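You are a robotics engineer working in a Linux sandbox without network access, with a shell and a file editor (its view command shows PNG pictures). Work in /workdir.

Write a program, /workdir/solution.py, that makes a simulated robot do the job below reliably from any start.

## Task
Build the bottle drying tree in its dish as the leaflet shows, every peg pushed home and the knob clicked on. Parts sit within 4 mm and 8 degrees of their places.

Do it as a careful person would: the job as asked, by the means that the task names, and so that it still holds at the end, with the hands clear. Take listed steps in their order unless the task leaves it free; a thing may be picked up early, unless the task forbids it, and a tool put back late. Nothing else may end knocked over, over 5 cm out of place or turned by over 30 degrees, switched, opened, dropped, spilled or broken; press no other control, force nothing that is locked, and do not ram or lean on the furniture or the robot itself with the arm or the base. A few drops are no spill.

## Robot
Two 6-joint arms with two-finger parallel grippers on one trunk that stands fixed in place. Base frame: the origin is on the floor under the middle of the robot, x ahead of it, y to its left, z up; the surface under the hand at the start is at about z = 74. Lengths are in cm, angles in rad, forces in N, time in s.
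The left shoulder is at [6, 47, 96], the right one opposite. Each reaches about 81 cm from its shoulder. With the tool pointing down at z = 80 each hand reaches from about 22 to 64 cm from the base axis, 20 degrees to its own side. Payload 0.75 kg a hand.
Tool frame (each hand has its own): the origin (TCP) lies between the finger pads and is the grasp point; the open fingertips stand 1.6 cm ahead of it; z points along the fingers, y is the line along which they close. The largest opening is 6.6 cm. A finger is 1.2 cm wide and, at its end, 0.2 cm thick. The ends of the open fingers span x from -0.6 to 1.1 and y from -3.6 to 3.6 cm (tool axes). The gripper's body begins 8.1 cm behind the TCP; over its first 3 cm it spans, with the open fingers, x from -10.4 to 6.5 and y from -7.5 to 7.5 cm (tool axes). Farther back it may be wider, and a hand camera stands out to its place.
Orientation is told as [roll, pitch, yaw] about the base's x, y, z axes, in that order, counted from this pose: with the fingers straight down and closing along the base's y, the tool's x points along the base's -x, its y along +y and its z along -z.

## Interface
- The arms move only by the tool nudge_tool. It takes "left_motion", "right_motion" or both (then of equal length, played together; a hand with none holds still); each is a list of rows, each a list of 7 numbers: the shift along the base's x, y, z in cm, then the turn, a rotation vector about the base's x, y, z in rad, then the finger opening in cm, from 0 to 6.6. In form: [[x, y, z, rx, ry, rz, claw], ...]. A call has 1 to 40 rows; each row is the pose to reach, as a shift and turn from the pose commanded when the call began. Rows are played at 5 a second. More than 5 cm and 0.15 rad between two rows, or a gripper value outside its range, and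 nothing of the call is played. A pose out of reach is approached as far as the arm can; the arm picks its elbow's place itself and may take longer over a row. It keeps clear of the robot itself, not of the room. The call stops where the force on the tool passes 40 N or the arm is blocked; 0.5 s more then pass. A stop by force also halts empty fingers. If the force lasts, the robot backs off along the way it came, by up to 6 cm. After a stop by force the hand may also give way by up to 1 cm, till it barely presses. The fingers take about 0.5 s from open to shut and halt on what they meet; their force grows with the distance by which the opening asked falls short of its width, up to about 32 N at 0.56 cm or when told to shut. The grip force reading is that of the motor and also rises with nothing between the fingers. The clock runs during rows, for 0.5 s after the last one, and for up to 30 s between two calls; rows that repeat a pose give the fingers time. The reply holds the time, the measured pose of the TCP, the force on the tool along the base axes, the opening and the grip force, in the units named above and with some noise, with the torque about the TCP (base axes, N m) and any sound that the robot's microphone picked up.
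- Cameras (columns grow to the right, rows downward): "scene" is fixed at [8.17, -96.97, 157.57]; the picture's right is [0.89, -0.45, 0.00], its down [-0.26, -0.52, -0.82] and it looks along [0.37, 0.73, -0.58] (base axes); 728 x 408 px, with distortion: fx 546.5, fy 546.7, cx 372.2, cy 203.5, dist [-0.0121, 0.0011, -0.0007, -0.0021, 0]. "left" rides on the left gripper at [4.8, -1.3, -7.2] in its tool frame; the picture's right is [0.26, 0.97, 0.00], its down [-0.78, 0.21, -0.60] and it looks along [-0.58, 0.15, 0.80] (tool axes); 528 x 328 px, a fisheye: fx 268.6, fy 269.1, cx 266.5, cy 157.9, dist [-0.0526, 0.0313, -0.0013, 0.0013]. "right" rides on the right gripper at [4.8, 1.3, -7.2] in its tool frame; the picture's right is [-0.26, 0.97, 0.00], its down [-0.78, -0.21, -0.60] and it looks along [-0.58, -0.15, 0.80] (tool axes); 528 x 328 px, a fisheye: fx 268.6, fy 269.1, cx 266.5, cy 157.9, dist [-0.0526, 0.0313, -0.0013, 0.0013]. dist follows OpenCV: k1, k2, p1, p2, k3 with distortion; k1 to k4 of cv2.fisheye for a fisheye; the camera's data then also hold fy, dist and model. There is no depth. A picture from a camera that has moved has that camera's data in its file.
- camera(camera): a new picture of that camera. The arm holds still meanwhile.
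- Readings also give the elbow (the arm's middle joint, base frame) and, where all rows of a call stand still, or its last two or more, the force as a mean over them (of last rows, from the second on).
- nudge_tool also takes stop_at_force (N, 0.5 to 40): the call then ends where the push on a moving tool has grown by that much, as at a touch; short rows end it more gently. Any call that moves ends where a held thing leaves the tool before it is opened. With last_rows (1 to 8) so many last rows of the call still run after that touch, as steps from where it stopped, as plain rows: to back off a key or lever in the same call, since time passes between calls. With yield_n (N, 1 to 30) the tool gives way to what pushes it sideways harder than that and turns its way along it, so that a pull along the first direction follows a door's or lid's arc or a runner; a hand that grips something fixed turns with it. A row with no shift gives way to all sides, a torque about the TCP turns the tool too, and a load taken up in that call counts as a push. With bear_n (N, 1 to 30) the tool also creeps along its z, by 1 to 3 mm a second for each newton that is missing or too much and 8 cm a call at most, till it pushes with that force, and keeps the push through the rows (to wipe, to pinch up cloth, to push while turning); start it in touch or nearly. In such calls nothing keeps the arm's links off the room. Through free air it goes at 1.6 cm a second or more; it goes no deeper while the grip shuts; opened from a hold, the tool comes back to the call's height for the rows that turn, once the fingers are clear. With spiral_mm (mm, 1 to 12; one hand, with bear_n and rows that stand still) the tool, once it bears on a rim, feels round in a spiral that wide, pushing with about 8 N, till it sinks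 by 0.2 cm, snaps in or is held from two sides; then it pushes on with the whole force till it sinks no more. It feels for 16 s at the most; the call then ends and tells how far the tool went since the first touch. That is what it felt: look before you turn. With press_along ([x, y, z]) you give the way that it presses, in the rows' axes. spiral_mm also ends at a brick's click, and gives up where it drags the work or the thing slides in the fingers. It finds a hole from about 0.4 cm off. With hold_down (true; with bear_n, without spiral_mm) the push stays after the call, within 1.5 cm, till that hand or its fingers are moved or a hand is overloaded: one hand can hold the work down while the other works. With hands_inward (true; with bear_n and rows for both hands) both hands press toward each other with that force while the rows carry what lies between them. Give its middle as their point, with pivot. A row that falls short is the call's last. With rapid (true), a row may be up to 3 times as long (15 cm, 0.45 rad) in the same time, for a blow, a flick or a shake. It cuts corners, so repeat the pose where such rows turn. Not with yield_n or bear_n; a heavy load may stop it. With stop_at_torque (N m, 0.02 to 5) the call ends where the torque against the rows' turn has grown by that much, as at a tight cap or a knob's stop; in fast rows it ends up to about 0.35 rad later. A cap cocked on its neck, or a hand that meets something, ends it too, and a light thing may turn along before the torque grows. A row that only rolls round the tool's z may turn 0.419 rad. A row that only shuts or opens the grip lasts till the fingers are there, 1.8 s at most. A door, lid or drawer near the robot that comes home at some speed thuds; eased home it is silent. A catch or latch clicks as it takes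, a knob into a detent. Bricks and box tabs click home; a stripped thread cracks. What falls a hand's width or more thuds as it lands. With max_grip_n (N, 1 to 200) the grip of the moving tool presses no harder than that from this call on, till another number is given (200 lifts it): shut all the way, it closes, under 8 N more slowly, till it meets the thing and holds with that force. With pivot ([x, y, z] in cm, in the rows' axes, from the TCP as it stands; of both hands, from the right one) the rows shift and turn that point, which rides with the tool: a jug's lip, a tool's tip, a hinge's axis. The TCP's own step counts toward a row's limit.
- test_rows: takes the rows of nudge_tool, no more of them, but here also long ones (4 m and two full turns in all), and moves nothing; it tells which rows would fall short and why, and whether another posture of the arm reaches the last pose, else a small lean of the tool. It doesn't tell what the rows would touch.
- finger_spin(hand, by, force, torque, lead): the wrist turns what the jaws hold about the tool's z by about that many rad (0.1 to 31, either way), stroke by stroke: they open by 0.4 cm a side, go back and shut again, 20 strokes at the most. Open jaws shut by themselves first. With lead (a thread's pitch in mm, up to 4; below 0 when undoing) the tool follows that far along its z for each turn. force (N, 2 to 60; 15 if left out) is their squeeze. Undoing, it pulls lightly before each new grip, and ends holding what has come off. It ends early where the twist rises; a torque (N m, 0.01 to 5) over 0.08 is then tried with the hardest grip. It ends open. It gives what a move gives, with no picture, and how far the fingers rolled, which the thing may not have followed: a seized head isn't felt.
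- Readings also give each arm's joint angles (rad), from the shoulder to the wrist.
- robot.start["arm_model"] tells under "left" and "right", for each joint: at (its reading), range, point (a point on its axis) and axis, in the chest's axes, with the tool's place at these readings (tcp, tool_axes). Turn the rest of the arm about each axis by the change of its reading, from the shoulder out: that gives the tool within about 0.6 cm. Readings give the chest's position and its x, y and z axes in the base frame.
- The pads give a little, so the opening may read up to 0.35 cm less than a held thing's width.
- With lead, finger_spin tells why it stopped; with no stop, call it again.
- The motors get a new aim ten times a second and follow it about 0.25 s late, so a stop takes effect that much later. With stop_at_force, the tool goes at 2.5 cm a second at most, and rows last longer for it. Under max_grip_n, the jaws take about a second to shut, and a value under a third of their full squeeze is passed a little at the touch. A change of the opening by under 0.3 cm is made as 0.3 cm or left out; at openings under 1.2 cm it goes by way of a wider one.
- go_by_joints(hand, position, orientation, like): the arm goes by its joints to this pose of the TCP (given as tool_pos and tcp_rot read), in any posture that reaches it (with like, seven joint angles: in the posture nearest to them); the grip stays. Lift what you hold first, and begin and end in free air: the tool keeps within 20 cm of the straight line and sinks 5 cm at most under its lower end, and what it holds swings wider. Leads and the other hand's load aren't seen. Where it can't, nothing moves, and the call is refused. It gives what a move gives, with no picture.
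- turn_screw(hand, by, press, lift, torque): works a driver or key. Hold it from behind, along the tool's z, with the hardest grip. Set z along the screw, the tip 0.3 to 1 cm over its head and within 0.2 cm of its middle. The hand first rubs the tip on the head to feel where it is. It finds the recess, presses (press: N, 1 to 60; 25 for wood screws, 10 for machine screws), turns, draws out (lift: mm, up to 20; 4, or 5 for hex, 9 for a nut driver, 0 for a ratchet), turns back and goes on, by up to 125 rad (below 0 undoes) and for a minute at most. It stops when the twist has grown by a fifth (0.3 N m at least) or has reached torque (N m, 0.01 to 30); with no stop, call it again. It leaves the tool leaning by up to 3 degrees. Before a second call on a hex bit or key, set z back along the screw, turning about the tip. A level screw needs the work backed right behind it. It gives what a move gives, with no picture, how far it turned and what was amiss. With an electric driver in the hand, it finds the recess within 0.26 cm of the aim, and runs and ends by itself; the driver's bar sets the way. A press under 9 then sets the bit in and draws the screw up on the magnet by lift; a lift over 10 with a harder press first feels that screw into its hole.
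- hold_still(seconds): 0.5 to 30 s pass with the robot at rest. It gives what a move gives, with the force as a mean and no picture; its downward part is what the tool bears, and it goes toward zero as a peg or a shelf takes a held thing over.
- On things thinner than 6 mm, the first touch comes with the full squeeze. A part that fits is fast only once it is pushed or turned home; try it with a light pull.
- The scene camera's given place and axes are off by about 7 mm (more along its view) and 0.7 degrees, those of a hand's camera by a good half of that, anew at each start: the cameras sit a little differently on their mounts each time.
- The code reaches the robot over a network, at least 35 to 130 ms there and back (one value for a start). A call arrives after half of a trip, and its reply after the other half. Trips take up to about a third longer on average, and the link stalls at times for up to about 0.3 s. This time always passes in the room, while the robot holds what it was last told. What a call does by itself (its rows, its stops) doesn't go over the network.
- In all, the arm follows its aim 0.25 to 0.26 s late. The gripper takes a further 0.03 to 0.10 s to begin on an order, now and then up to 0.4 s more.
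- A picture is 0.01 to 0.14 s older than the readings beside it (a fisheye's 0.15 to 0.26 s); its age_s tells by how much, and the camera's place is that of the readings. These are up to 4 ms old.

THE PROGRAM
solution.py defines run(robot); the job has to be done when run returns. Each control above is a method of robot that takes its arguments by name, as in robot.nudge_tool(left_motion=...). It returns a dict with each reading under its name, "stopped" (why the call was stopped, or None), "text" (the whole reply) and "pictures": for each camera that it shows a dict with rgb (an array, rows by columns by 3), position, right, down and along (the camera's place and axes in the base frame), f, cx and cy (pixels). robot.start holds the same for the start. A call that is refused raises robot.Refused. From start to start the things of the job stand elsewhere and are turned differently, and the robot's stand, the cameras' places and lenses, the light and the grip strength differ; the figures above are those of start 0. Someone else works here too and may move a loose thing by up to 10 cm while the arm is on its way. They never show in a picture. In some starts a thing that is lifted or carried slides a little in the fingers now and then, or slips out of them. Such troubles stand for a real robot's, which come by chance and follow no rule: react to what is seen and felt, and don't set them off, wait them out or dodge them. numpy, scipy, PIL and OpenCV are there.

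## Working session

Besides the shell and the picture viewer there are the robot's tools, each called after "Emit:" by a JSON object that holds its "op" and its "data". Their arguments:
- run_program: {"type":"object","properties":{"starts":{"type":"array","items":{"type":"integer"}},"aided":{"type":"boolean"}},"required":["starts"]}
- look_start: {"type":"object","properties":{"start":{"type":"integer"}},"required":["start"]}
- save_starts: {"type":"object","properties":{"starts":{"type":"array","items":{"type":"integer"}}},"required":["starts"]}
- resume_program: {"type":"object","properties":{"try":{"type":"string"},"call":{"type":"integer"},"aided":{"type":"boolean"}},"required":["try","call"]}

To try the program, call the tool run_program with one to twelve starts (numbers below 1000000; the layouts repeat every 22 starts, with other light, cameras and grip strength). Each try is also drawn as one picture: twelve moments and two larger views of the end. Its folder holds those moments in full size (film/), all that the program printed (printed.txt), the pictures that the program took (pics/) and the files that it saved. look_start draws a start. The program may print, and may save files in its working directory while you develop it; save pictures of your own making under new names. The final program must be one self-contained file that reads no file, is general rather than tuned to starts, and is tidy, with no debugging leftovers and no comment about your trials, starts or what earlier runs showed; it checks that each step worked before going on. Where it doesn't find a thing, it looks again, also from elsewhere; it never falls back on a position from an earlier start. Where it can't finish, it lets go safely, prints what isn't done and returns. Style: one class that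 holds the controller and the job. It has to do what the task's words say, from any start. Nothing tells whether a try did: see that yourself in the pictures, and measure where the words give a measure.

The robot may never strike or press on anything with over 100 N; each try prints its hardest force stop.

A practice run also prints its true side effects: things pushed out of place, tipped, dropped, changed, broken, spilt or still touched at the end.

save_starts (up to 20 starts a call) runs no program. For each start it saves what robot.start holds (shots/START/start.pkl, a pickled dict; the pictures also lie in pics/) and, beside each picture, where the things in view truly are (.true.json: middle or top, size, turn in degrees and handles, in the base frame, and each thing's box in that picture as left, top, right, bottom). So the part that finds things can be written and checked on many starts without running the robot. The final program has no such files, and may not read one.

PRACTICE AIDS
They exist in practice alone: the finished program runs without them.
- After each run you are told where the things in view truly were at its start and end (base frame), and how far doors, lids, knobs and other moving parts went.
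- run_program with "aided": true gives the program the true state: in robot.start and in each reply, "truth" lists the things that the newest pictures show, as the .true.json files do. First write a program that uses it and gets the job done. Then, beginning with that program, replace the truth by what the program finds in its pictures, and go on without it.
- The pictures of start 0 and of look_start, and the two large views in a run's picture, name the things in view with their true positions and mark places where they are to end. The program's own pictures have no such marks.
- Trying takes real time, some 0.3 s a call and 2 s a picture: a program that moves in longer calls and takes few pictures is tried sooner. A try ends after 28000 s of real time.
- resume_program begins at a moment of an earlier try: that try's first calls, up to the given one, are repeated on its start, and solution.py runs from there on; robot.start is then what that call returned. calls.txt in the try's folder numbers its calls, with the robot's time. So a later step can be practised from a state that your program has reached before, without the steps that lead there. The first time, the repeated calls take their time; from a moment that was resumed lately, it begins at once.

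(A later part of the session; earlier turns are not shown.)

View /workdir/v/ends046.png

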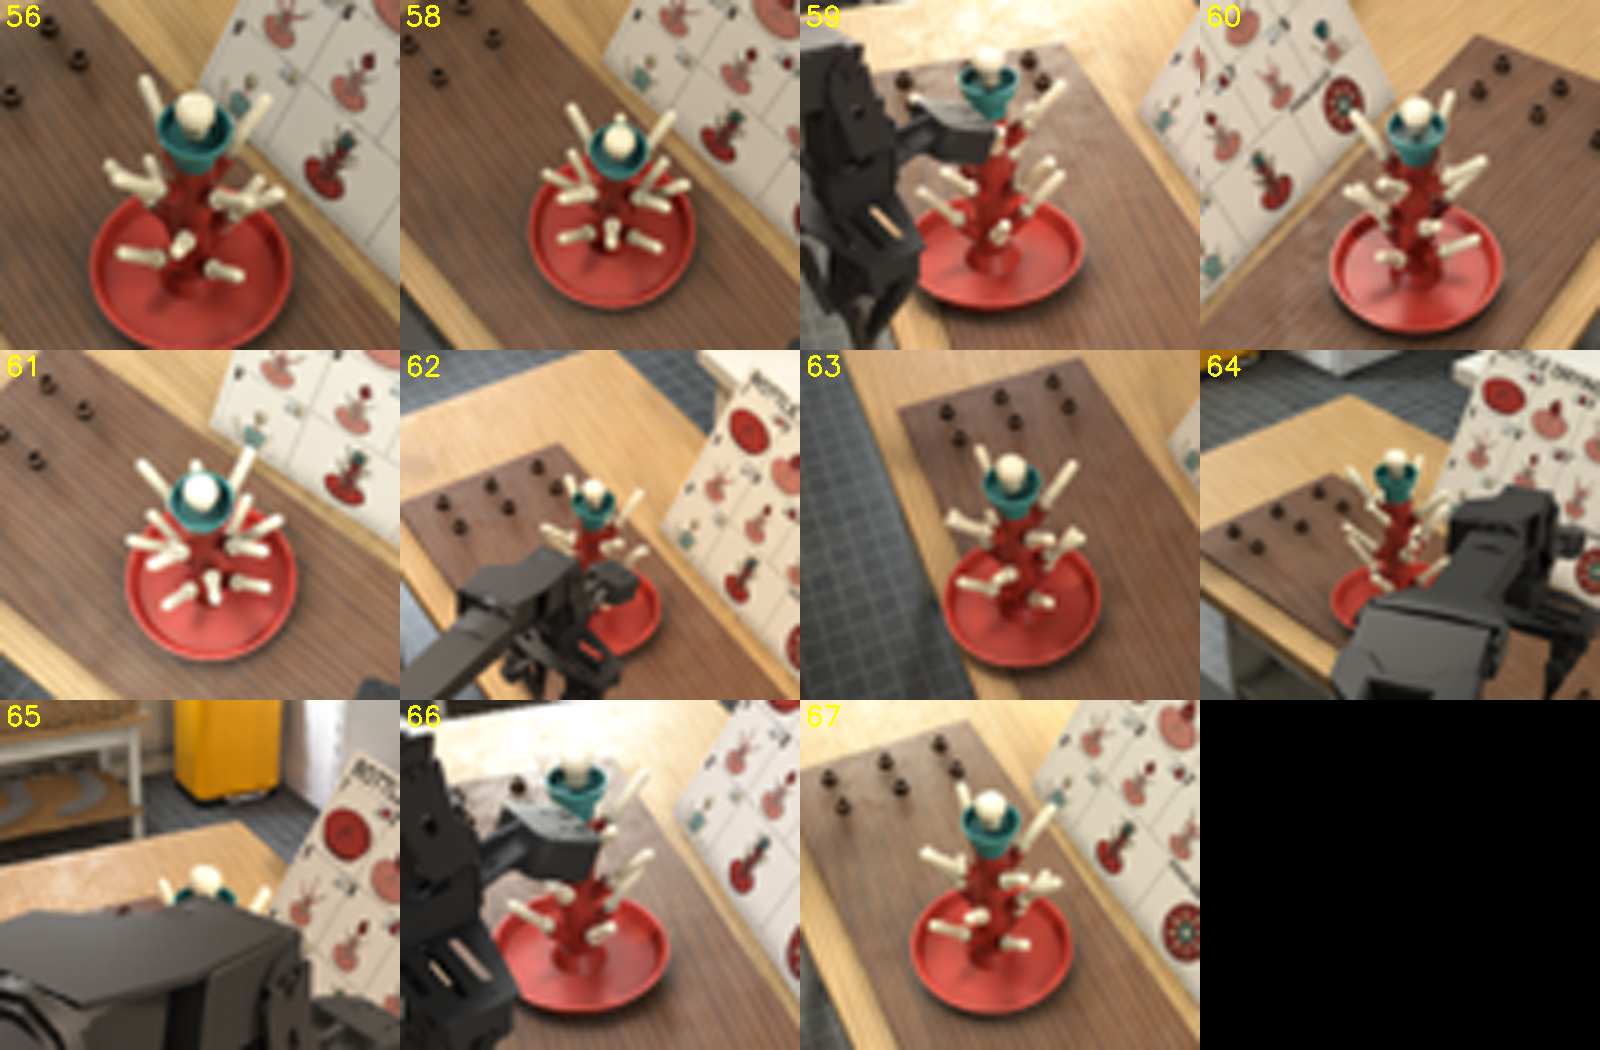

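Emit:
{"op": "run_program", "data": {"starts": [68,69,70,71,72,73,74,75,76,77,78,79]}}

```text
start 68: the program ran to its end; ended at 1360 s after 732 calls; force stops 0; side effects: none; picture: runs/047_start68/film.png
truly, at the start (base frame, cm): bottle tree dish middle [57.1, 4.7, 77.1], turned -91.0 degrees; bottle tree hub middle [59.9, 24.5, 78.5], turned 95.0 degrees; bottle peg middle [46.4, 33.3, 79.1], turned -91.0 degrees; bottle peg middle [54.9, 33.3, 79.1], turned -91.0 degrees; bottle peg middle [63.4, 33.2, 79.1], turned -91.0 degrees; bottle peg middle [46.5, 39.3, 79.1], turned -91.0 degrees; bottle tree hub middle [40.1, -14.1, 78.5], turned -17.0 degrees; bottle peg middle [55.0, 39.3, 79.1], turned -91.0 degrees; bottle peg middle [63.5, 39.2, 79.1], turned -91.0 degrees; bottle peg middle [45.9, -23.7, 79.1], turned -91.0 degrees; bottle peg middle [54.4, -23.7, 79.1], turned -91.0 degrees; bottle tree hub middle [41.4, 22.5, 78.5], turned 115.0 degrees; bottle peg middle [62.9, -23.8, 79.1], turned -91.0 degrees; bottle peg middle [45.8, -29.7, 79.1], turned -91.0 degrees; bottle peg middle [54.3, -29.7, 79.1], turned -91.0 degrees; bottle peg middle [62.8, -29.8, 79.1], turned -91.0 degrees
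truly, at the end (base frame, cm): bottle tree dish middle [53.2, 5.4, 77.1], turned -90.0 degrees; bottle tree hub middle [53.2, 5.4, 86.5], turned 43.0 degrees; bottle peg middle [50.0, 8.8, 88.0], turned -136.0 degrees; bottle peg middle [57.9, 5.4, 82.6], turned 130.0 degrees; bottle peg middle [57.9, 5.3, 93.4], turned 120.0 degrees; bottle peg middle [56.5, 8.6, 88.0], turned 97.0 degrees; bottle tree hub middle [53.2, 5.4, 81.1], turned -1.0 degrees; bottle peg middle [53.3, 10.0, 82.6], turned 142.0 degrees; bottle peg middle [53.4, 10.0, 93.4], turned -170.0 degrees; bottle peg middle [48.6, 5.5, 82.6], turned -127.0 degrees; bottle peg middle [49.8, 2.2, 88.0], turned 163.0 degrees; bottle tree hub middle [53.2, 5.4, 91.9], turned -91.0 degrees; bottle peg middle [48.6, 5.5, 93.4], turned -104.0 degrees; bottle peg middle [56.4, 2.0, 88.0], turned -101.0 degrees; bottle peg middle [53.2, 0.8, 82.6], turned -146.0 degrees; bottle peg middle [53.0, 0.7, 93.4], turned -19.0 degrees
Setback: an arm was stopped on its way
The drying tree is built.

start 69: the program ran to its end; ended at 1199 s after 659 calls; force stops 1, the hardest at 40 N; side effects: none; picture: runs/047_start69/film.png
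truly, at the start (base frame, cm): bottle tree dish middle [51.2, 2.3, 77.1], turned -90.0 degrees; bottle tree hub middle [53.6, 18.1, 78.5], turned 163.0 degrees; bottle peg middle [40.1, 30.8, 79.1], turned -90.0 degrees; bottle peg middle [48.6, 30.8, 79.1], turned -90.0 degrees; bottle peg middle [57.1, 30.9, 79.1], turned -90.0 degrees; bottle peg middle [40.0, 36.8, 79.1], turned -90.0 degrees; bottle tree hub middle [55.8, -15.1, 78.5], turned -90.0 degrees; bottle peg middle [48.5, 36.8, 79.1], turned -90.0 degrees; bottle peg middle [57.0, 36.9, 79.1], turned -90.0 degrees; bottle peg middle [40.4, -26.2, 79.1], turned -90.0 degrees; bottle peg middle [48.9, -26.2, 79.1], turned -90.0 degrees; bottle tree hub middle [34.2, 6.4, 78.5], turned 126.0 degrees; bottle peg middle [57.4, -26.1, 79.1], turned -90.0 degrees; bottle peg middle [40.4, -32.2, 79.1], turned -90.0 degrees; bottle peg middle [57.4, -32.1, 79.1], turned -90.0 degrees; teal stopper cup middle [45.9, -13.3, 77.4], turned 101.0 degrees
truly, at the end (base frame, cm): bottle tree dish middle [49.1, 5.6, 77.1], turned -85.0 degrees; bottle tree hub middle [49.1, 5.6, 86.5], turned 139.0 degrees; bottle peg middle [53.7, 6.0, 82.6], turned 27.0 degrees; bottle peg middle [48.7, 10.2, 82.6], turned 118.0 degrees; bottle peg middle [53.6, 6.0, 93.4], turned 136.0 degrees; bottle peg middle [45.6, 8.7, 88.0], turned -131.0 degrees; bottle tree hub middle [49.1, 5.6, 81.1], turned -85.0 degrees; bottle peg middle [52.1, 9.1, 88.0], turned 140.0 degrees; bottle peg middle [48.7, 10.3, 93.4], turned 41.0 degrees; bottle peg middle [44.4, 5.2, 82.6], turned 30.0 degrees; bottle tree hub middle [49.0, 5.6, 91.9], turned -176.0 degrees; bottle peg middle [44.4, 5.4, 93.4], turned 107.0 degrees; bottle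 peg middle [46.0, 2.1, 88.0], turned 176.0 degrees; bottle peg middle [49.3, 1.0, 93.4], turned 116.0 degrees; teal stopper cup middle [49.0, 5.6, 96.2], turned 49.0 degrees; carrying knob middle [49.0, 5.6, 99.0], turned -15.0 degrees
Setback: an arm was stopped on its way
The drying tree is built.

start 70: the program ran to its end; ended at 1087 s after 598 calls; force stops 0; side effects: none; picture: runs/047_start70/film.png
truly, at the start (base frame, cm): bottle tree dish middle [37.0, 9.0, 77.1], turned -90.0 degrees; bottle tree hub middle [41.5, 26.5, 78.5], turned -90.0 degrees; bottle peg middle [26.0, 37.5, 79.1], turned -90.0 degrees; bottle peg middle [34.5, 37.5, 79.1], turned -90.0 degrees; bottle peg middle [43.0, 37.5, 79.1], turned -90.0 degrees; bottle peg middle [26.0, 43.5, 79.1], turned -90.0 degrees; bottle tree hub middle [41.5, -8.5, 78.5], turned -90.0 degrees; bottle peg middle [34.5, 43.5, 79.1], turned -90.0 degrees; bottle peg middle [43.0, 43.5, 79.1], turned -90.0 degrees; bottle peg middle [26.0, -19.5, 79.1], turned -90.0 degrees; bottle peg middle [34.5, -19.5, 79.1], turned -90.0 degrees; bottle tree hub middle [23.3, 24.7, 78.5], turned 3.0 degrees; bottle peg middle [43.0, -19.5, 79.1], turned -90.0 degrees; bottle peg middle [26.0, -25.5, 79.1], turned -90.0 degrees; bottle peg middle [34.5, -25.5, 79.1], turned -90.0 degrees; bottle peg middle [43.0, -25.5, 79.1], turned -90.0 degrees
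truly, at the end (base frame, cm): bottle tree dish middle [37.1, 9.5, 77.1], turned -89.0 degrees; bottle tree hub middle [37.1, 9.5, 86.5], turned -135.0 degrees; bottle peg middle [37.1, 14.2, 93.4], turned -143.0 degrees; bottle peg middle [33.8, 12.8, 88.0], turned -135.0 degrees; bottle peg middle [37.0, 14.2, 82.6], turned 113.0 degrees; bottle peg middle [41.7, 9.6, 93.4], turned 92.0 degrees; bottle tree hub middle [37.1, 9.5, 81.1], turned -179.0 degrees; bottle peg middle [32.4, 9.4, 82.6], turned -127.0 degrees; bottle peg middle [40.4, 12.8, 88.0], turned 136.0 degrees; bottle peg middle [40.4, 6.2, 88.0], turned 8.0 degrees; bottle peg middle [37.2, 4.9, 82.6], turned -35.0 degrees; bottle tree hub middle [37.0, 9.5, 91.9], turned 0.0 degrees; bottle peg middle [37.0, 4.9, 93.4], turned -36.0 degrees; bottle peg middle [33.8, 6.2, 88.0], turned -43.0 degrees; bottle peg middle [32.4, 9.5, 93.4], turned -88.0 degrees; teal stopper cup middle [37.0, 9.5, 96.2], turned 45.0 degrees
The drying tree is built.

start 71: the program ran to its end; ended at 1157 s after 619 calls; force stops 0; side effects: none; picture: runs/047_start71/film.png
truly, at the start (base frame, cm): bottle tree dish middle [47.3, 0.3, 77.1], turned -90.0 degrees; bottle tree hub middle [51.2, 22.3, 78.5], turned -1.0 degrees; bottle peg middle [36.2, 28.8, 79.1], turned -90.0 degrees; bottle peg middle [44.7, 28.8, 79.1], turned -90.0 degrees; bottle peg middle [53.2, 28.8, 79.1], turned -90.0 degrees; bottle peg middle [36.2, 34.8, 79.1], turned -90.0 degrees; bottle tree hub middle [51.8, -17.2, 78.5], turned -90.0 degrees; bottle peg middle [44.7, 34.8, 79.1], turned -90.0 degrees; bottle peg middle [53.2, 34.8, 79.1], turned -90.0 degrees; bottle peg middle [36.3, -28.2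, 79.1], turned -90.0 degrees; bottle peg middle [44.8, -28.2, 79.1], turned -90.0 degrees; bottle tree hub middle [31.5, 17.1, 78.5], turned -41.0 degrees; bottle peg middle [53.3, -28.2, 79.1], turned -90.0 degrees; bottle peg middle [36.3, -34.2, 79.1], turned -90.0 degrees; bottle peg middle [44.8, -34.2, 79.1], turned -90.0 degrees; bottle peg middle [53.3, -34.2, 79.1], turned -90.0 degrees
truly, at the end (base frame, cm): bottle tree dish middle [46.1, 3.0, 77.1], turned -87.0 degrees; bottle tree hub middle [46.1, 3.0, 86.5], turned -135.0 degrees; bottle peg middle [46.2, 7.7, 93.4], turned 113.0 degrees; bottle peg middle [46.0, 7.6, 82.6], turned 117.0 degrees; bottle peg middle [49.4, 6.3, 88.0], turned 21.0 degrees; bottle peg middle [50.7, 3.0, 93.4], turned 87.0 degrees; bottle tree hub middle [46.1, 3.0, 81.1], turned -88.0 degrees; bottle peg middle [50.8, 3.2, 82.6], turned 93.0 degrees; bottle peg middle [42.8, 6.3, 88.0], turned -149.0 degrees; bottle peg middle [46.1, -1.6, 93.4], turned -37.0 degrees; bottle tree hub middle [46.1, 3.0, 91.9], turned -91.0 degrees; bottle peg middle [41.5, 2.8, 82.6], turned -123.0 degrees; bottle peg middle [41.5, 3.1, 93.4], turned -91.0 degrees; bottle peg middle [42.9, -0.3, 88.0], turned -107.0 degrees; bottle peg middle [46.3, -1.7, 82.6], turned -65.0 degrees; teal stopper cup middle [46.1, 3.0, 96.2], turned 44.0 degrees
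The drying tree is built.

start 72: the program ran to its end; ended at 1218 s after 645 calls; force stops 0; side effects: none; picture: runs/047_start72/film.png
truly, at the start (base frame, cm): bottle tree dish middle [42.7, -12.4, 77.1], turned -90.0 degrees; bottle tree hub middle [42.2, 8.7, 78.5], turned -17.0 degrees; bottle peg middle [31.7, 16.1, 79.1], turned -90.0 degrees; bottle peg middle [40.2, 16.1, 79.1], turned -90.0 degrees; bottle peg middle [48.7, 16.1, 79.1], turned -90.0 degrees; bottle peg middle [31.7, 22.1, 79.1], turned -90.0 degrees; bottle tree hub middle [38.6, -32.7, 78.5], turned -82.0 degrees; bottle peg middle [40.2, 22.1, 79.1], turned -90.0 degrees; bottle peg middle [48.7, 22.1, 79.1], turned -90.0 degrees; bottle peg middle [31.6, -40.9, 79.1], turned -90.0 degrees; bottle peg middle [40.1, -40.9, 79.1], turned -90.0 degrees; bottle tree hub middle [26.1, -3.9, 78.5], turned 36.0 degrees; bottle peg middle [48.6, -40.9, 79.1], turned -90.0 degrees; bottle peg middle [31.6, -46.9, 79.1], turned -90.0 degrees; bottle peg middle [40.1, -46.9, 79.1], turned -90.0 degrees; bottle peg middle [48.6, -46.9, 79.1], turned -90.0 degrees
truly, at the end (base frame, cm): bottle tree dish middle [41.5, -10.5, 77.1], turned -87.0 degrees; bottle tree hub middle [41.5, -10.5, 81.1], turned -88.0 degrees; bottle peg middle [44.8, -7.2, 88.0], turned 66.0 degrees; bottle peg middle [36.8, -10.6, 82.6], turned -91.0 degrees; bottle peg middle [46.1, -10.6, 93.4], turned 125.0 degrees; bottle peg middle [41.6, -5.8, 93.4], turned 177.0 degrees; bottle tree hub middle [41.4, -10.5, 86.5], turned -136.0 degrees; bottle peg middle [41.3, -5.8, 82.6], turned 144.0 degrees; bottle peg middle [38.2, -7.1, 88.0], turned -172.0 degrees; bottle peg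 middle [36.8, -10.3, 93.4], turned -105.0 degrees; bottle peg middle [41.6, -15.1, 82.6], turned -35.0 degrees; bottle tree hub middle [41.4, -10.4, 91.9], turned 178.0 degrees; bottle peg middle [46.1, -10.3, 82.6], turned 54.0 degrees; bottle peg middle [41.3, -15.1, 93.4], turned -143.0 degrees; bottle peg middle [44.7, -13.8, 88.0], turned 44.0 degrees; bottle peg middle [38.1, -13.7, 88.0], turned -46.0 degrees
The drying tree is built.

start 73: the program ran to its end; ended at 1166 s after 628 calls; force stops 0; side effects: none; picture: runs/047_start73/film.png
truly, at the start (base frame, cm): bottle tree dish middle [54.2, 5.4, 77.1], turned 9.0 degrees; bottle tree hub middle [54.5, 25.1, 78.5], turned -171.0 degrees; bottle peg middle [40.2, 31.9, 79.1], turned -90.0 degrees; bottle peg middle [48.7, 32.0, 79.1], turned -90.0 degrees; bottle peg middle [57.2, 32.0, 79.1], turned -90.0 degrees; bottle peg middle [40.2, 37.9, 79.1], turned -90.0 degrees; bottle tree hub middle [46.7, -14.5, 78.5], turned -42.0 degrees; bottle peg middle [48.7, 38.0, 79.1], turned -90.0 degrees; bottle peg middle [57.2, 38.0, 79.1], turned -90.0 degrees; bottle peg middle [40.6, -25.1, 79.1], turned -90.0 degrees; bottle peg middle [49.1, -25.0, 79.1], turned -90.0 degrees; bottle tree hub middle [34.9, 21.2, 78.5], turned -28.0 degrees; bottle peg middle [57.6, -25.0, 79.1], turned -90.0 degrees; bottle peg middle [40.7, -31.1, 79.1], turned -90.0 degrees; bottle peg middle [49.2, -31.0, 79.1], turned -90.0 degrees; bottle peg middle [57.7, -31.0, 79.1], turned -90.0 degrees
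truly, at the end (base frame, cm): bottle tree dish middle [50.4, 6.2, 77.1], turned 9.0 degrees; bottle tree hub middle [50.4, 6.2, 86.5], turned 53.0 degrees; bottle peg middle [53.2, 10.0, 88.0], turned 80.0 degrees; bottle peg middle [49.7, 10.9, 82.6], turned 123.0 degrees; bottle peg middle [55.0, 6.8, 93.4], turned 140.0 degrees; bottle peg middle [46.7, 9.0, 88.0], turned -114.0 degrees; bottle tree hub middle [50.4, 6.3, 81.1], turned 9.0 degrees; bottle peg middle [55.0, 7.0, 82.6], turned 116.0 degrees; bottle peg middle [49.8, 10.8, 93.4], turned 73.0 degrees; bottle peg middle [45.8, 5.6, 82.6], turned -118.0 degrees; bottle peg middle [51.2, 1.7, 82.6], turned -8.0 degrees; bottle tree hub middle [50.4, 6.2, 91.9], turned 7.0 degrees; bottle peg middle [45.8, 5.6, 93.4], turned 31.0 degrees; bottle peg middle [54.1, 3.4, 88.0], turned 53.0 degrees; bottle peg middle [47.6, 2.5, 88.0], turned 161.0 degrees; bottle peg middle [51.0, 1.6, 93.4], turned 120.0 degrees
The drying tree is built.

start 74: the program ran to its end; ended at 1155 s after 625 calls; force stops 0; side effects: none; picture: runs/047_start74/film.png
truly, at the start (base frame, cm): bottle tree dish middle [47.3, -8.7, 77.1], turned -89.0 degrees; bottle tree hub middle [51.4, 8.9, 78.5], turned -89.0 degrees; bottle peg middle [35.7, 19.6, 79.1], turned -89.0 degrees; bottle peg middle [44.2, 19.8, 79.1], turned -89.0 degrees; bottle peg middle [52.7, 19.9, 79.1], turned -89.0 degrees; bottle peg middle [35.6, 25.6, 79.1], turned -89.0 degrees; bottle tree hub middle [30.8, -24.4, 78.5], turned -102.0 degrees; bottle peg middle [44.1, 25.8, 79.1], turned -89.0 degrees; bottle peg middle [52.6, 25.9, 79.1], turned -89.0 degrees; bottle peg middle [36.9, -37.4, 79.1], turned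 -89.0 degrees; bottle peg middle [45.4, -37.2, 79.1], turned -89.0 degrees; bottle tree hub middle [31.1, 10.1, 78.5], turned 48.0 degrees; bottle peg middle [53.9, -37.0, 79.1], turned -89.0 degrees; bottle peg middle [37.0, -43.4, 79.1], turned -89.0 degrees; bottle peg middle [45.5, -43.2, 79.1], turned -89.0 degrees; bottle peg middle [54.0, -43.0, 79.1], turned -89.0 degrees
truly, at the end (base frame, cm): bottle tree dish middle [46.1, -6.7, 77.1], turned -85.0 degrees; bottle tree hub middle [46.1, -6.7, 81.1], turned -85.0 degrees; bottle peg middle [49.2, -3.2, 88.0], turned 141.0 degrees; bottle peg middle [41.5, -7.1, 82.6], turned -85.0 degrees; bottle peg middle [50.8, -6.5, 93.4], turned -22.0 degrees; bottle peg middle [42.7, -3.6, 88.0], turned -168.0 degrees; bottle tree hub middle [46.1, -6.7, 91.9], turned 93.0 degrees; bottle peg middle [45.7, -2.0, 82.6], turned 149.0 degrees; bottle peg middle [45.9, -2.0, 93.4], turned 68.0 degrees; bottle peg middle [50.8, -6.3, 82.6], turned 58.0 degrees; bottle peg middle [46.5, -11.3, 82.6], turned -31.0 degrees; bottle tree hub middle [46.1, -6.7, 86.5], turned 138.0 degrees; bottle peg middle [46.3, -11.3, 93.4], turned 5.0 degrees; bottle peg middle [43.0, -10.1, 88.0], turned -39.0 degrees; bottle peg middle [49.6, -9.8, 88.0], turned 50.0 degrees; bottle peg middle [41.5, -6.9, 93.4], turned -87.0 degrees
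The drying tree is built.

start 75: the program ran to its end; ended at 1217 s after 678 calls; force stops 0; side effects: none; picture: runs/047_start75/film.png
truly, at the start (base frame, cm): bottle tree dish middle [54.6, -10.1, 77.1], turned 180.0 degrees; bottle tree hub middle [56.1, 8.0, 78.5], turned -90.0 degrees; bottle peg middle [40.7, 19.1, 79.1], turned -90.0 degrees; bottle peg middle [49.2, 19.1, 79.1], turned -90.0 degrees; bottle peg middle [57.7, 19.0, 79.1], turned -90.0 degrees; bottle peg middle [40.7, 25.1, 79.1], turned -90.0 degrees; bottle tree hub middle [51.5, -28.6, 78.5], turned 30.0 degrees; bottle peg middle [49.2, 25.1, 79.1], turned -90.0 degrees; bottle peg middle [57.7, 25.0, 79.1], turned -90.0 degrees; bottle peg middle [40.3, -37.9, 79.1], turned -90.0 degrees; bottle peg middle [48.8, -37.9, 79.1], turned -90.0 degrees; bottle tree hub middle [39.1, 11.1, 78.5], turned 64.0 degrees; bottle peg middle [57.3, -38.0, 79.1], turned -90.0 degrees; bottle peg middle [40.2, -43.9, 79.1], turned -90.0 degrees; bottle peg middle [48.7, -43.9, 79.1], turned -90.0 degrees; bottle peg middle [57.2, -44.0, 79.1], turned -90.0 degrees
truly, at the end (base frame, cm): bottle tree dish middle [51.2, -9.3, 77.1], turned 175.0 degrees; bottle tree hub middle [51.1, -9.3, 91.9], turned 177.0 degrees; bottle peg middle [54.6, -6.2, 88.0], turned 67.0 degrees; bottle peg middle [46.5, -8.9, 82.6], turned -132.0 degrees; bottle peg middle [46.5, -9.1, 93.4], turned -115.0 degrees; bottle peg middle [51.4, -4.6, 93.4], turned -162.0 degrees; bottle tree hub middle [51.2, -9.3, 86.5], turned 42.0 degrees; bottle peg middle [48.1, -5.8, 88.0], turned -137.0 degrees; bottle peg middle [51.5, -4.7, 82.6], turned -93.0 degrees; bottle peg middle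 [47.7, -12.4, 88.0], turned -47.0 degrees; bottle peg middle [50.8, -13.9, 82.6], turned -41.0 degrees; bottle tree hub middle [51.2, -9.3, 81.1], turned 86.0 degrees; bottle peg middle [55.7, -9.5, 93.4], turned -3.0 degrees; bottle peg middle [55.8, -9.6, 82.6], turned 87.0 degrees; bottle peg middle [50.9, -13.9, 93.4], turned 140.0 degrees; teal stopper cup middle [51.2, -9.3, 96.2], turned 132.0 degrees
Setback: a part slipped out of the fingers
The drying tree is built.

start 76: the program ran to its end; ended at 1228 s after 671 calls; force stops 0; side effects: none; picture: runs/047_start76/film.png
truly, at the start (base frame, cm): bottle tree dish middle [47.9, -3.5, 77.1], turned -89.0 degrees; bottle tree hub middle [51.6, 17.3, 78.5], turned -84.0 degrees; bottle peg middle [36.6, 24.9, 79.1], turned -89.0 degrees; bottle peg middle [45.1, 25.0, 79.1], turned -89.0 degrees; bottle peg middle [53.6, 25.1, 79.1], turned -89.0 degrees; bottle peg middle [36.6, 30.9, 79.1], turned -89.0 degrees; bottle tree hub middle [31.2, -5.1, 78.5], turned -65.0 degrees; bottle peg middle [45.1, 31.0, 79.1], turned -89.0 degrees; bottle peg middle [53.6, 31.1, 79.1], turned -89.0 degrees; bottle peg middle [37.2, -32.1, 79.1], turned -89.0 degrees; bottle peg middle [45.7, -32.0, 79.1], turned -89.0 degrees; bottle tree hub middle [31.0, 8.0, 78.5], turned 169.0 degrees; bottle peg middle [54.2, -31.9, 79.1], turned -89.0 degrees; bottle peg middle [37.2, -38.1, 79.1], turned -89.0 degrees; bottle peg middle [45.7, -38.0, 79.1], turned -89.0 degrees; bottle peg middle [54.2, -37.9, 79.1], turned -89.0 degrees
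truly, at the end (base frame, cm): bottle tree dish middle [47.3, -3.5, 77.1], turned -88.0 degrees; bottle tree hub middle [47.3, -3.5, 81.1], turned -180.0 degrees; bottle peg middle [47.3, 1.2, 82.6], turned 115.0 degrees; bottle peg middle [42.6, -3.5, 82.6], turned -152.0 degrees; bottle peg middle [51.9, -3.5, 93.4], turned -25.0 degrees; bottle peg middle [44.0, -0.1, 88.0], turned -152.0 degrees; bottle tree hub middle [47.2, -3.4, 91.9], turned -1.0 degrees; bottle peg middle [50.6, -0.2, 88.0], turned 135.0 degrees; bottle peg middle [47.3, 1.2, 93.4], turned 143.0 degrees; bottle peg middle [47.2, -8.1, 93.4], turned 3.0 degrees; bottle peg middle [50.5, -6.8, 88.0], turned 8.0 degrees; bottle tree hub middle [47.3, -3.4, 86.5], turned -136.0 degrees; bottle peg middle [51.9, -3.4, 82.6], turned -72.0 degrees; bottle peg middle [42.6, -3.4, 93.4], turned -91.0 degrees; bottle peg middle [43.9, -6.7, 88.0], turned -44.0 degrees; bottle peg middle [47.3, -8.1, 82.6], turned -69.0 degrees
Setback: an arm was stopped on its way
The drying tree is built.

start 77: the program ran to its end; ended at 1257 s after 707 calls; force stops 0; side effects: none; picture: runs/047_start77/film.png
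truly, at the start (base frame, cm): bottle tree dish middle [57.0, -1.0, 77.1], turned -90.0 degrees; bottle tree hub middle [61.3, 17.8, 78.5], turned 47.0 degrees; bottle peg middle [46.0, 27.5, 79.1], turned -90.0 degrees; bottle peg middle [54.5, 27.5, 79.1], turned -90.0 degrees; bottle peg middle [63.0, 27.5, 79.1], turned -90.0 degrees; bottle peg middle [46.0, 33.5, 79.1], turned -90.0 degrees; bottle tree hub middle [61.5, -18.5, 78.5], turned -90.0 degrees; bottle peg middle [54.5, 33.5, 79.1], turned -90.0 degrees; bottle peg middle [63.0, 33.5, 79.1], turned -90.0 degrees; bottle peg middle [46.0, -29.5, 79.1], turned -90.0 degrees; bottle peg middle [54.5, -29.5, 79.1], turned -90.0 degrees; bottle tree hub middle [49.9, 19.7, 78.5], turned 79.0 degrees; bottle peg middle [63.0, -29.5, 79.1], turned -90.0 degrees; bottle peg middle [46.0, -35.5, 79.1], turned -90.0 degrees; bottle peg middle [54.5, -35.5, 79.1], turned -90.0 degrees; bottle peg middle [63.0, -35.5, 79.1], turned -90.0 degrees
truly, at the end (base frame, cm): bottle tree dish middle [53.3, -1.7, 77.1], turned -96.0 degrees; bottle tree hub middle [53.3, -1.7, 81.1], turned -4.0 degrees; bottle peg middle [50.1, 1.7, 88.0], turned -96.0 degrees; bottle peg middle [56.7, 1.5, 88.0], turned 163.0 degrees; bottle peg middle [48.6, -1.8, 93.4], turned -77.0 degrees; bottle peg middle [48.7, -1.4, 82.6], turned -132.0 degrees; bottle tree hub middle [53.3, -1.7, 86.5], turned -47.0 degrees; bottle peg middle [53.6, 2.9, 82.6], turned -94.0 degrees; bottle peg middle [53.2, 2.9, 93.4], turned -166.0 degrees; bottle peg middle [57.9, -2.0, 82.6], turned 102.0 degrees; bottle peg middle [49.9, -4.9, 88.0], turned 145.0 degrees; bottle tree hub middle [53.3, -1.7, 91.9], turned -89.0 degrees; bottle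 peg middle [57.9, -1.7, 93.4], turned 55.0 degrees; bottle peg middle [56.5, -5.1, 88.0], turned 42.0 degrees; bottle peg middle [53.0, -6.3, 82.6], turned -73.0 degrees; bottle peg middle [53.4, -6.4, 93.4], turned -13.0 degrees
The drying tree is built.

start 78: the program ran to its end; ended at 1414 s after 736 calls; force stops 0; side effects: none; picture: runs/047_start78/film.png
truly, at the start (base frame, cm): bottle tree dish middle [42.0, 1.0, 77.1], turned -89.0 degrees; bottle tree hub middle [45.9, 20.3, 78.5], turned 11.0 degrees; bottle peg middle [30.7, 29.4, 79.1], turned -89.0 degrees; bottle peg middle [39.2, 29.4, 79.1], turned -89.0 degrees; bottle peg middle [47.7, 29.5, 79.1], turned -89.0 degrees; bottle peg middle [30.7, 35.4, 79.1], turned -89.0 degrees; bottle tree hub middle [25.4, -16.0, 78.5], turned -43.0 degrees; bottle peg middle [39.2, 35.4, 79.1], turned -89.0 degrees; bottle peg middle [47.7, 35.5, 79.1], turned -89.0 degrees; bottle peg middle [31.2, -27.6, 79.1], turned -89.0 degrees; bottle peg middle [39.7, -27.6, 79.1], turned -89.0 degrees; bottle tree hub middle [25.7, -4.4, 78.5], turned 79.0 degrees; bottle peg middle [48.2, -27.5, 79.1], turned -89.0 degrees; bottle peg middle [31.3, -33.6, 79.1], turned -89.0 degrees; bottle peg middle [39.8, -33.6, 79.1], turned -89.0 degrees; bottle peg middle [48.3, -33.5, 79.1], turned -89.0 degrees
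truly, at the end (base frame, cm): bottle tree dish middle [41.6, 1.0, 77.1], turned -89.0 degrees; bottle tree hub middle [41.6, 1.0, 91.9], turned 92.0 degrees; bottle peg middle [41.4, 5.6, 93.4], turned -176.0 degrees; bottle peg middle [44.8, 4.4, 88.0], turned 68.0 degrees; bottle peg middle [46.3, 1.1, 82.6], turned 94.0 degrees; bottle peg middle [37.0, 0.8, 93.4], turned 170.0 degrees; bottle tree hub middle [41.6, 1.0, 81.1], turned 1.0 degrees; bottle peg middle [38.2, 4.2, 88.0], turned -128.0 degrees; bottle peg middle [41.5, 5.6, 82.6], turned 145.0 degrees; bottle peg middle [41.8, -3.6, 93.5], turned -33.0 degrees; bottle peg middle [38.5, -2.4, 88.0], turned -78.0 degrees; bottle tree hub middle [41.6, 1.0, 86.5], turned 47.0 degrees; bottle peg middle [41.7, -3.7, 82.6], turned -34.0 degrees; bottle peg middle [46.2, 1.2, 93.5], turned 32.0 degrees; bottle peg middle [45.1, -2.1, 88.0], turned 69.0 degrees; bottle peg middle [37.0, 0.9, 82.6], turned -86.0 degrees
Setback: a part slipped out of the fingers
Setback: the peg is not where it was
Setback: the fingers did not get the peg
Setback: the hub is not where it was
The drying tree is built.

start 79: the program ran to its end; ended at 685 s after 434 calls; force stops 0; side effects: none; picture: runs/047_start79/film.png
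truly, at the start (base frame, cm): bottle tree dish middle [37.0, -1.0, 77.1], turned -90.0 degrees; bottle tree hub middle [39.6, 15.2, 78.5], turned -114.0 degrees; bottle peg middle [26.0, 27.5, 79.1], turned -90.0 degrees; bottle peg middle [34.5, 27.5, 79.1], turned -90.0 degrees; bottle peg middle [43.0, 27.5, 79.1], turned -90.0 degrees; bottle peg middle [26.0, 33.5, 79.1], turned -90.0 degrees; bottle tree hub middle [41.5, -18.5, 78.5], turned -90.0 degrees; bottle peg middle [34.5, 33.5, 79.1], turned -90.0 degrees; bottle peg middle [43.0, 33.5, 79.1], turned -90.0 degrees; bottle peg middle [26.0, -29.5, 79.1], turned -90.0 degrees; bottle peg middle [34.5, -29.5, 79.1], turned -90.0 degrees; bottle tree hub middle [23.4, 18.9, 78.5], turned 15.0 degrees; bottle peg middle [43.0, -29.5, 79.1], turned -90.0 degrees; bottle peg middle [26.0, -35.5, 79.1], turned -90.0 degrees; bottle peg middle [34.5, -35.5, 79.1], turned -90.0 degrees; bottle peg middle [43.0, -35.5, 79.1], turned -90.0 degrees
truly, at the end (base frame, cm): bottle tree dish middle [37.4, -1.0, 77.1], turned -29.0 degrees; bottle tree hub middle [37.5, -0.9, 82.7], turned -92.0 degrees; bottle peg middle [32.7, 10.7, 79.1], turned 45.0 degrees; bottle peg middle [44.8, 7.9, 79.1], turned 112.0 degrees; bottle peg middle [32.9, -0.7, 84.2], turned -157.0 degrees; bottle peg middle [26.0, 33.5, 79.1], turned -90.0 degrees; bottle tree hub middle [41.5, -18.5, 78.5], turned -90.0 degrees; bottle peg middle [35.6, 13.7, 79.1], turned -19.0 degrees; bottle peg middle [41.6, 10.9, 79.1], turned 89.0 degrees; bottle peg middle [26.0, -29.5, 79.1], turned -90.0 degrees; bottle peg middle [34.5, -29.5, 79.1], turned -90.0 degrees; bottle tree hub middle [23.4, 18.9, 78.5], turned 15.0 degrees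; bottle peg middle [42.2, -1.0, 84.0], turned 52.0 degrees; bottle peg middle [26.0, -35.5, 79.1], turned -90.0 degrees; bottle peg middle [34.5, -35.5, 79.1], turned -90.0 degrees; teal stopper cup middle [28.1, -17.9, 77.4], turned -26.0 degrees
Setback: the hub is not where it was
Setback: the hub is not where it was
Setback: the hub is not where it was
Setback: the hub is not where it was
Setback: the hub is not where it was
Setback: the hub is not where it was
Setback: the hub is not where it was
Setback: the hub is not where it was
Setback: the hub is not where it was
Setback: the hub is not where it was
Setback: the hub is not where it was
Setback: the hub is not where it was
Setback: the hub is not where it was
Setback: the hub is not where it was
Setback: the hub is not where it was
Setback: the hub is not where it was
Setback: the hub is not where it was
Setback: the hub is not where it was
Setback: the hub is not where it was
Not in place: 2 x hub, 10 x peg, 1 x cup, 1 x knob.
```

```bash
cd /workdir; ls; ls runs/047_start79; ls runs/047_start79/pics | wc -l; cat runs/047_start79/printed.txt | head -60; wc -l src/*; cmp solution.py old/solution_046.py && echo same
```

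```text
__pycache__
a1.py
an1.py
b2.sh
base.py
build.sh
cal1.py
cal2.py
cal3.py
cal4.pkl
cal4.py
cal5.py
cal6.py
cal7.py
cal8.py
cal9.py
cs.py
cs2.py
d1.txt
d2.txt
dry.py
e1.py
e2.py
e3.py
e4.py
e5.py
e6.py
e7.py
ed.py
geo.py
kin.py
layouts.py
mo.py
mp.py
old
ov
ov.py
p1.py
p2.py
p3.py
ph.py
ph1.pkl
ph1.txt
ph2.pkl
ph2.txt
ph3.py
pics
rp.py
runs
shots
solution.py
src
st1.py
start0
t.py
t1.py
t2.py
t3.py
t4.py
t5.py
t6.py
t7.py
t8.py
t9.py
v
vis.py
x.py
x1.py
x10.py
x2.py
x3.py
x4.py
x5.py
x6.py
x7.py
x8.py
x9.py
xl.py
calls.txt
film
film.png
pics
printed.txt
solution.py
322
Setback: the hub is not where it was
Setback: the hub is not where it was
Setback: the hub is not where it was
Setback: the hub is not where it was
Setback: the hub is not where it was
Setback: the hub is not where it was
Setback: the hub is not where it was
Setback: the hub is not where it was
Setback: the hub is not where it was
Setback: the hub is not where it was
Setback: the hub is not where it was
Setback: the hub is not where it was
Setback: the hub is not where it was
Setback: the hub is not where it was
Setback: the hub is not where it was
Setback: the hub is not where it was
Setback: the hub is not where it was
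Setback: the hub is not where it was
Setback: the hub is not where it was
Not in place: 2 x hub, 10 x peg, 1 x cup, 1 x knob.
   403 src/00_head.py
   238 src/10_arms.py
   165 src/15_room.py
   430 src/20_eyes.py
   232 src/25_survey.py
   367 src/30_hands.py
   189 src/35_plans.py
   164 src/40_job.py
   158 src/dev.py
     6 src/zz_run.py
  2352 total
same
```

```bash
cd /workdir; cat mp.py
```

```text
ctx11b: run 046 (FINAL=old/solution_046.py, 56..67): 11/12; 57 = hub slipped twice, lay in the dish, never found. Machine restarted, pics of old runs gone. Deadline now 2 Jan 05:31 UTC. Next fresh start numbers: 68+
import sys,cv2,numpy as np,glob
r=sys.argv[1]; ims=[]
for n in sys.argv[2:]:
    f=glob.glob(f'/workdir/runs/{r}/pics/{int(n):03d}_*.png')[0]; im=cv2.imread(f)[::-1,::-1].copy(); cv2.putText(im,f.split('/')[-1],(5,20),0,.6,(0,255,255),2); ims.append(im)
while len(ims)%3: ims.append(ims[0]*0)
cv2.imwrite('/workdir/v/a.png',np.vstack([np.hstack(ims[i:i+3]) for i in range(0,len(ims),3)]))
```

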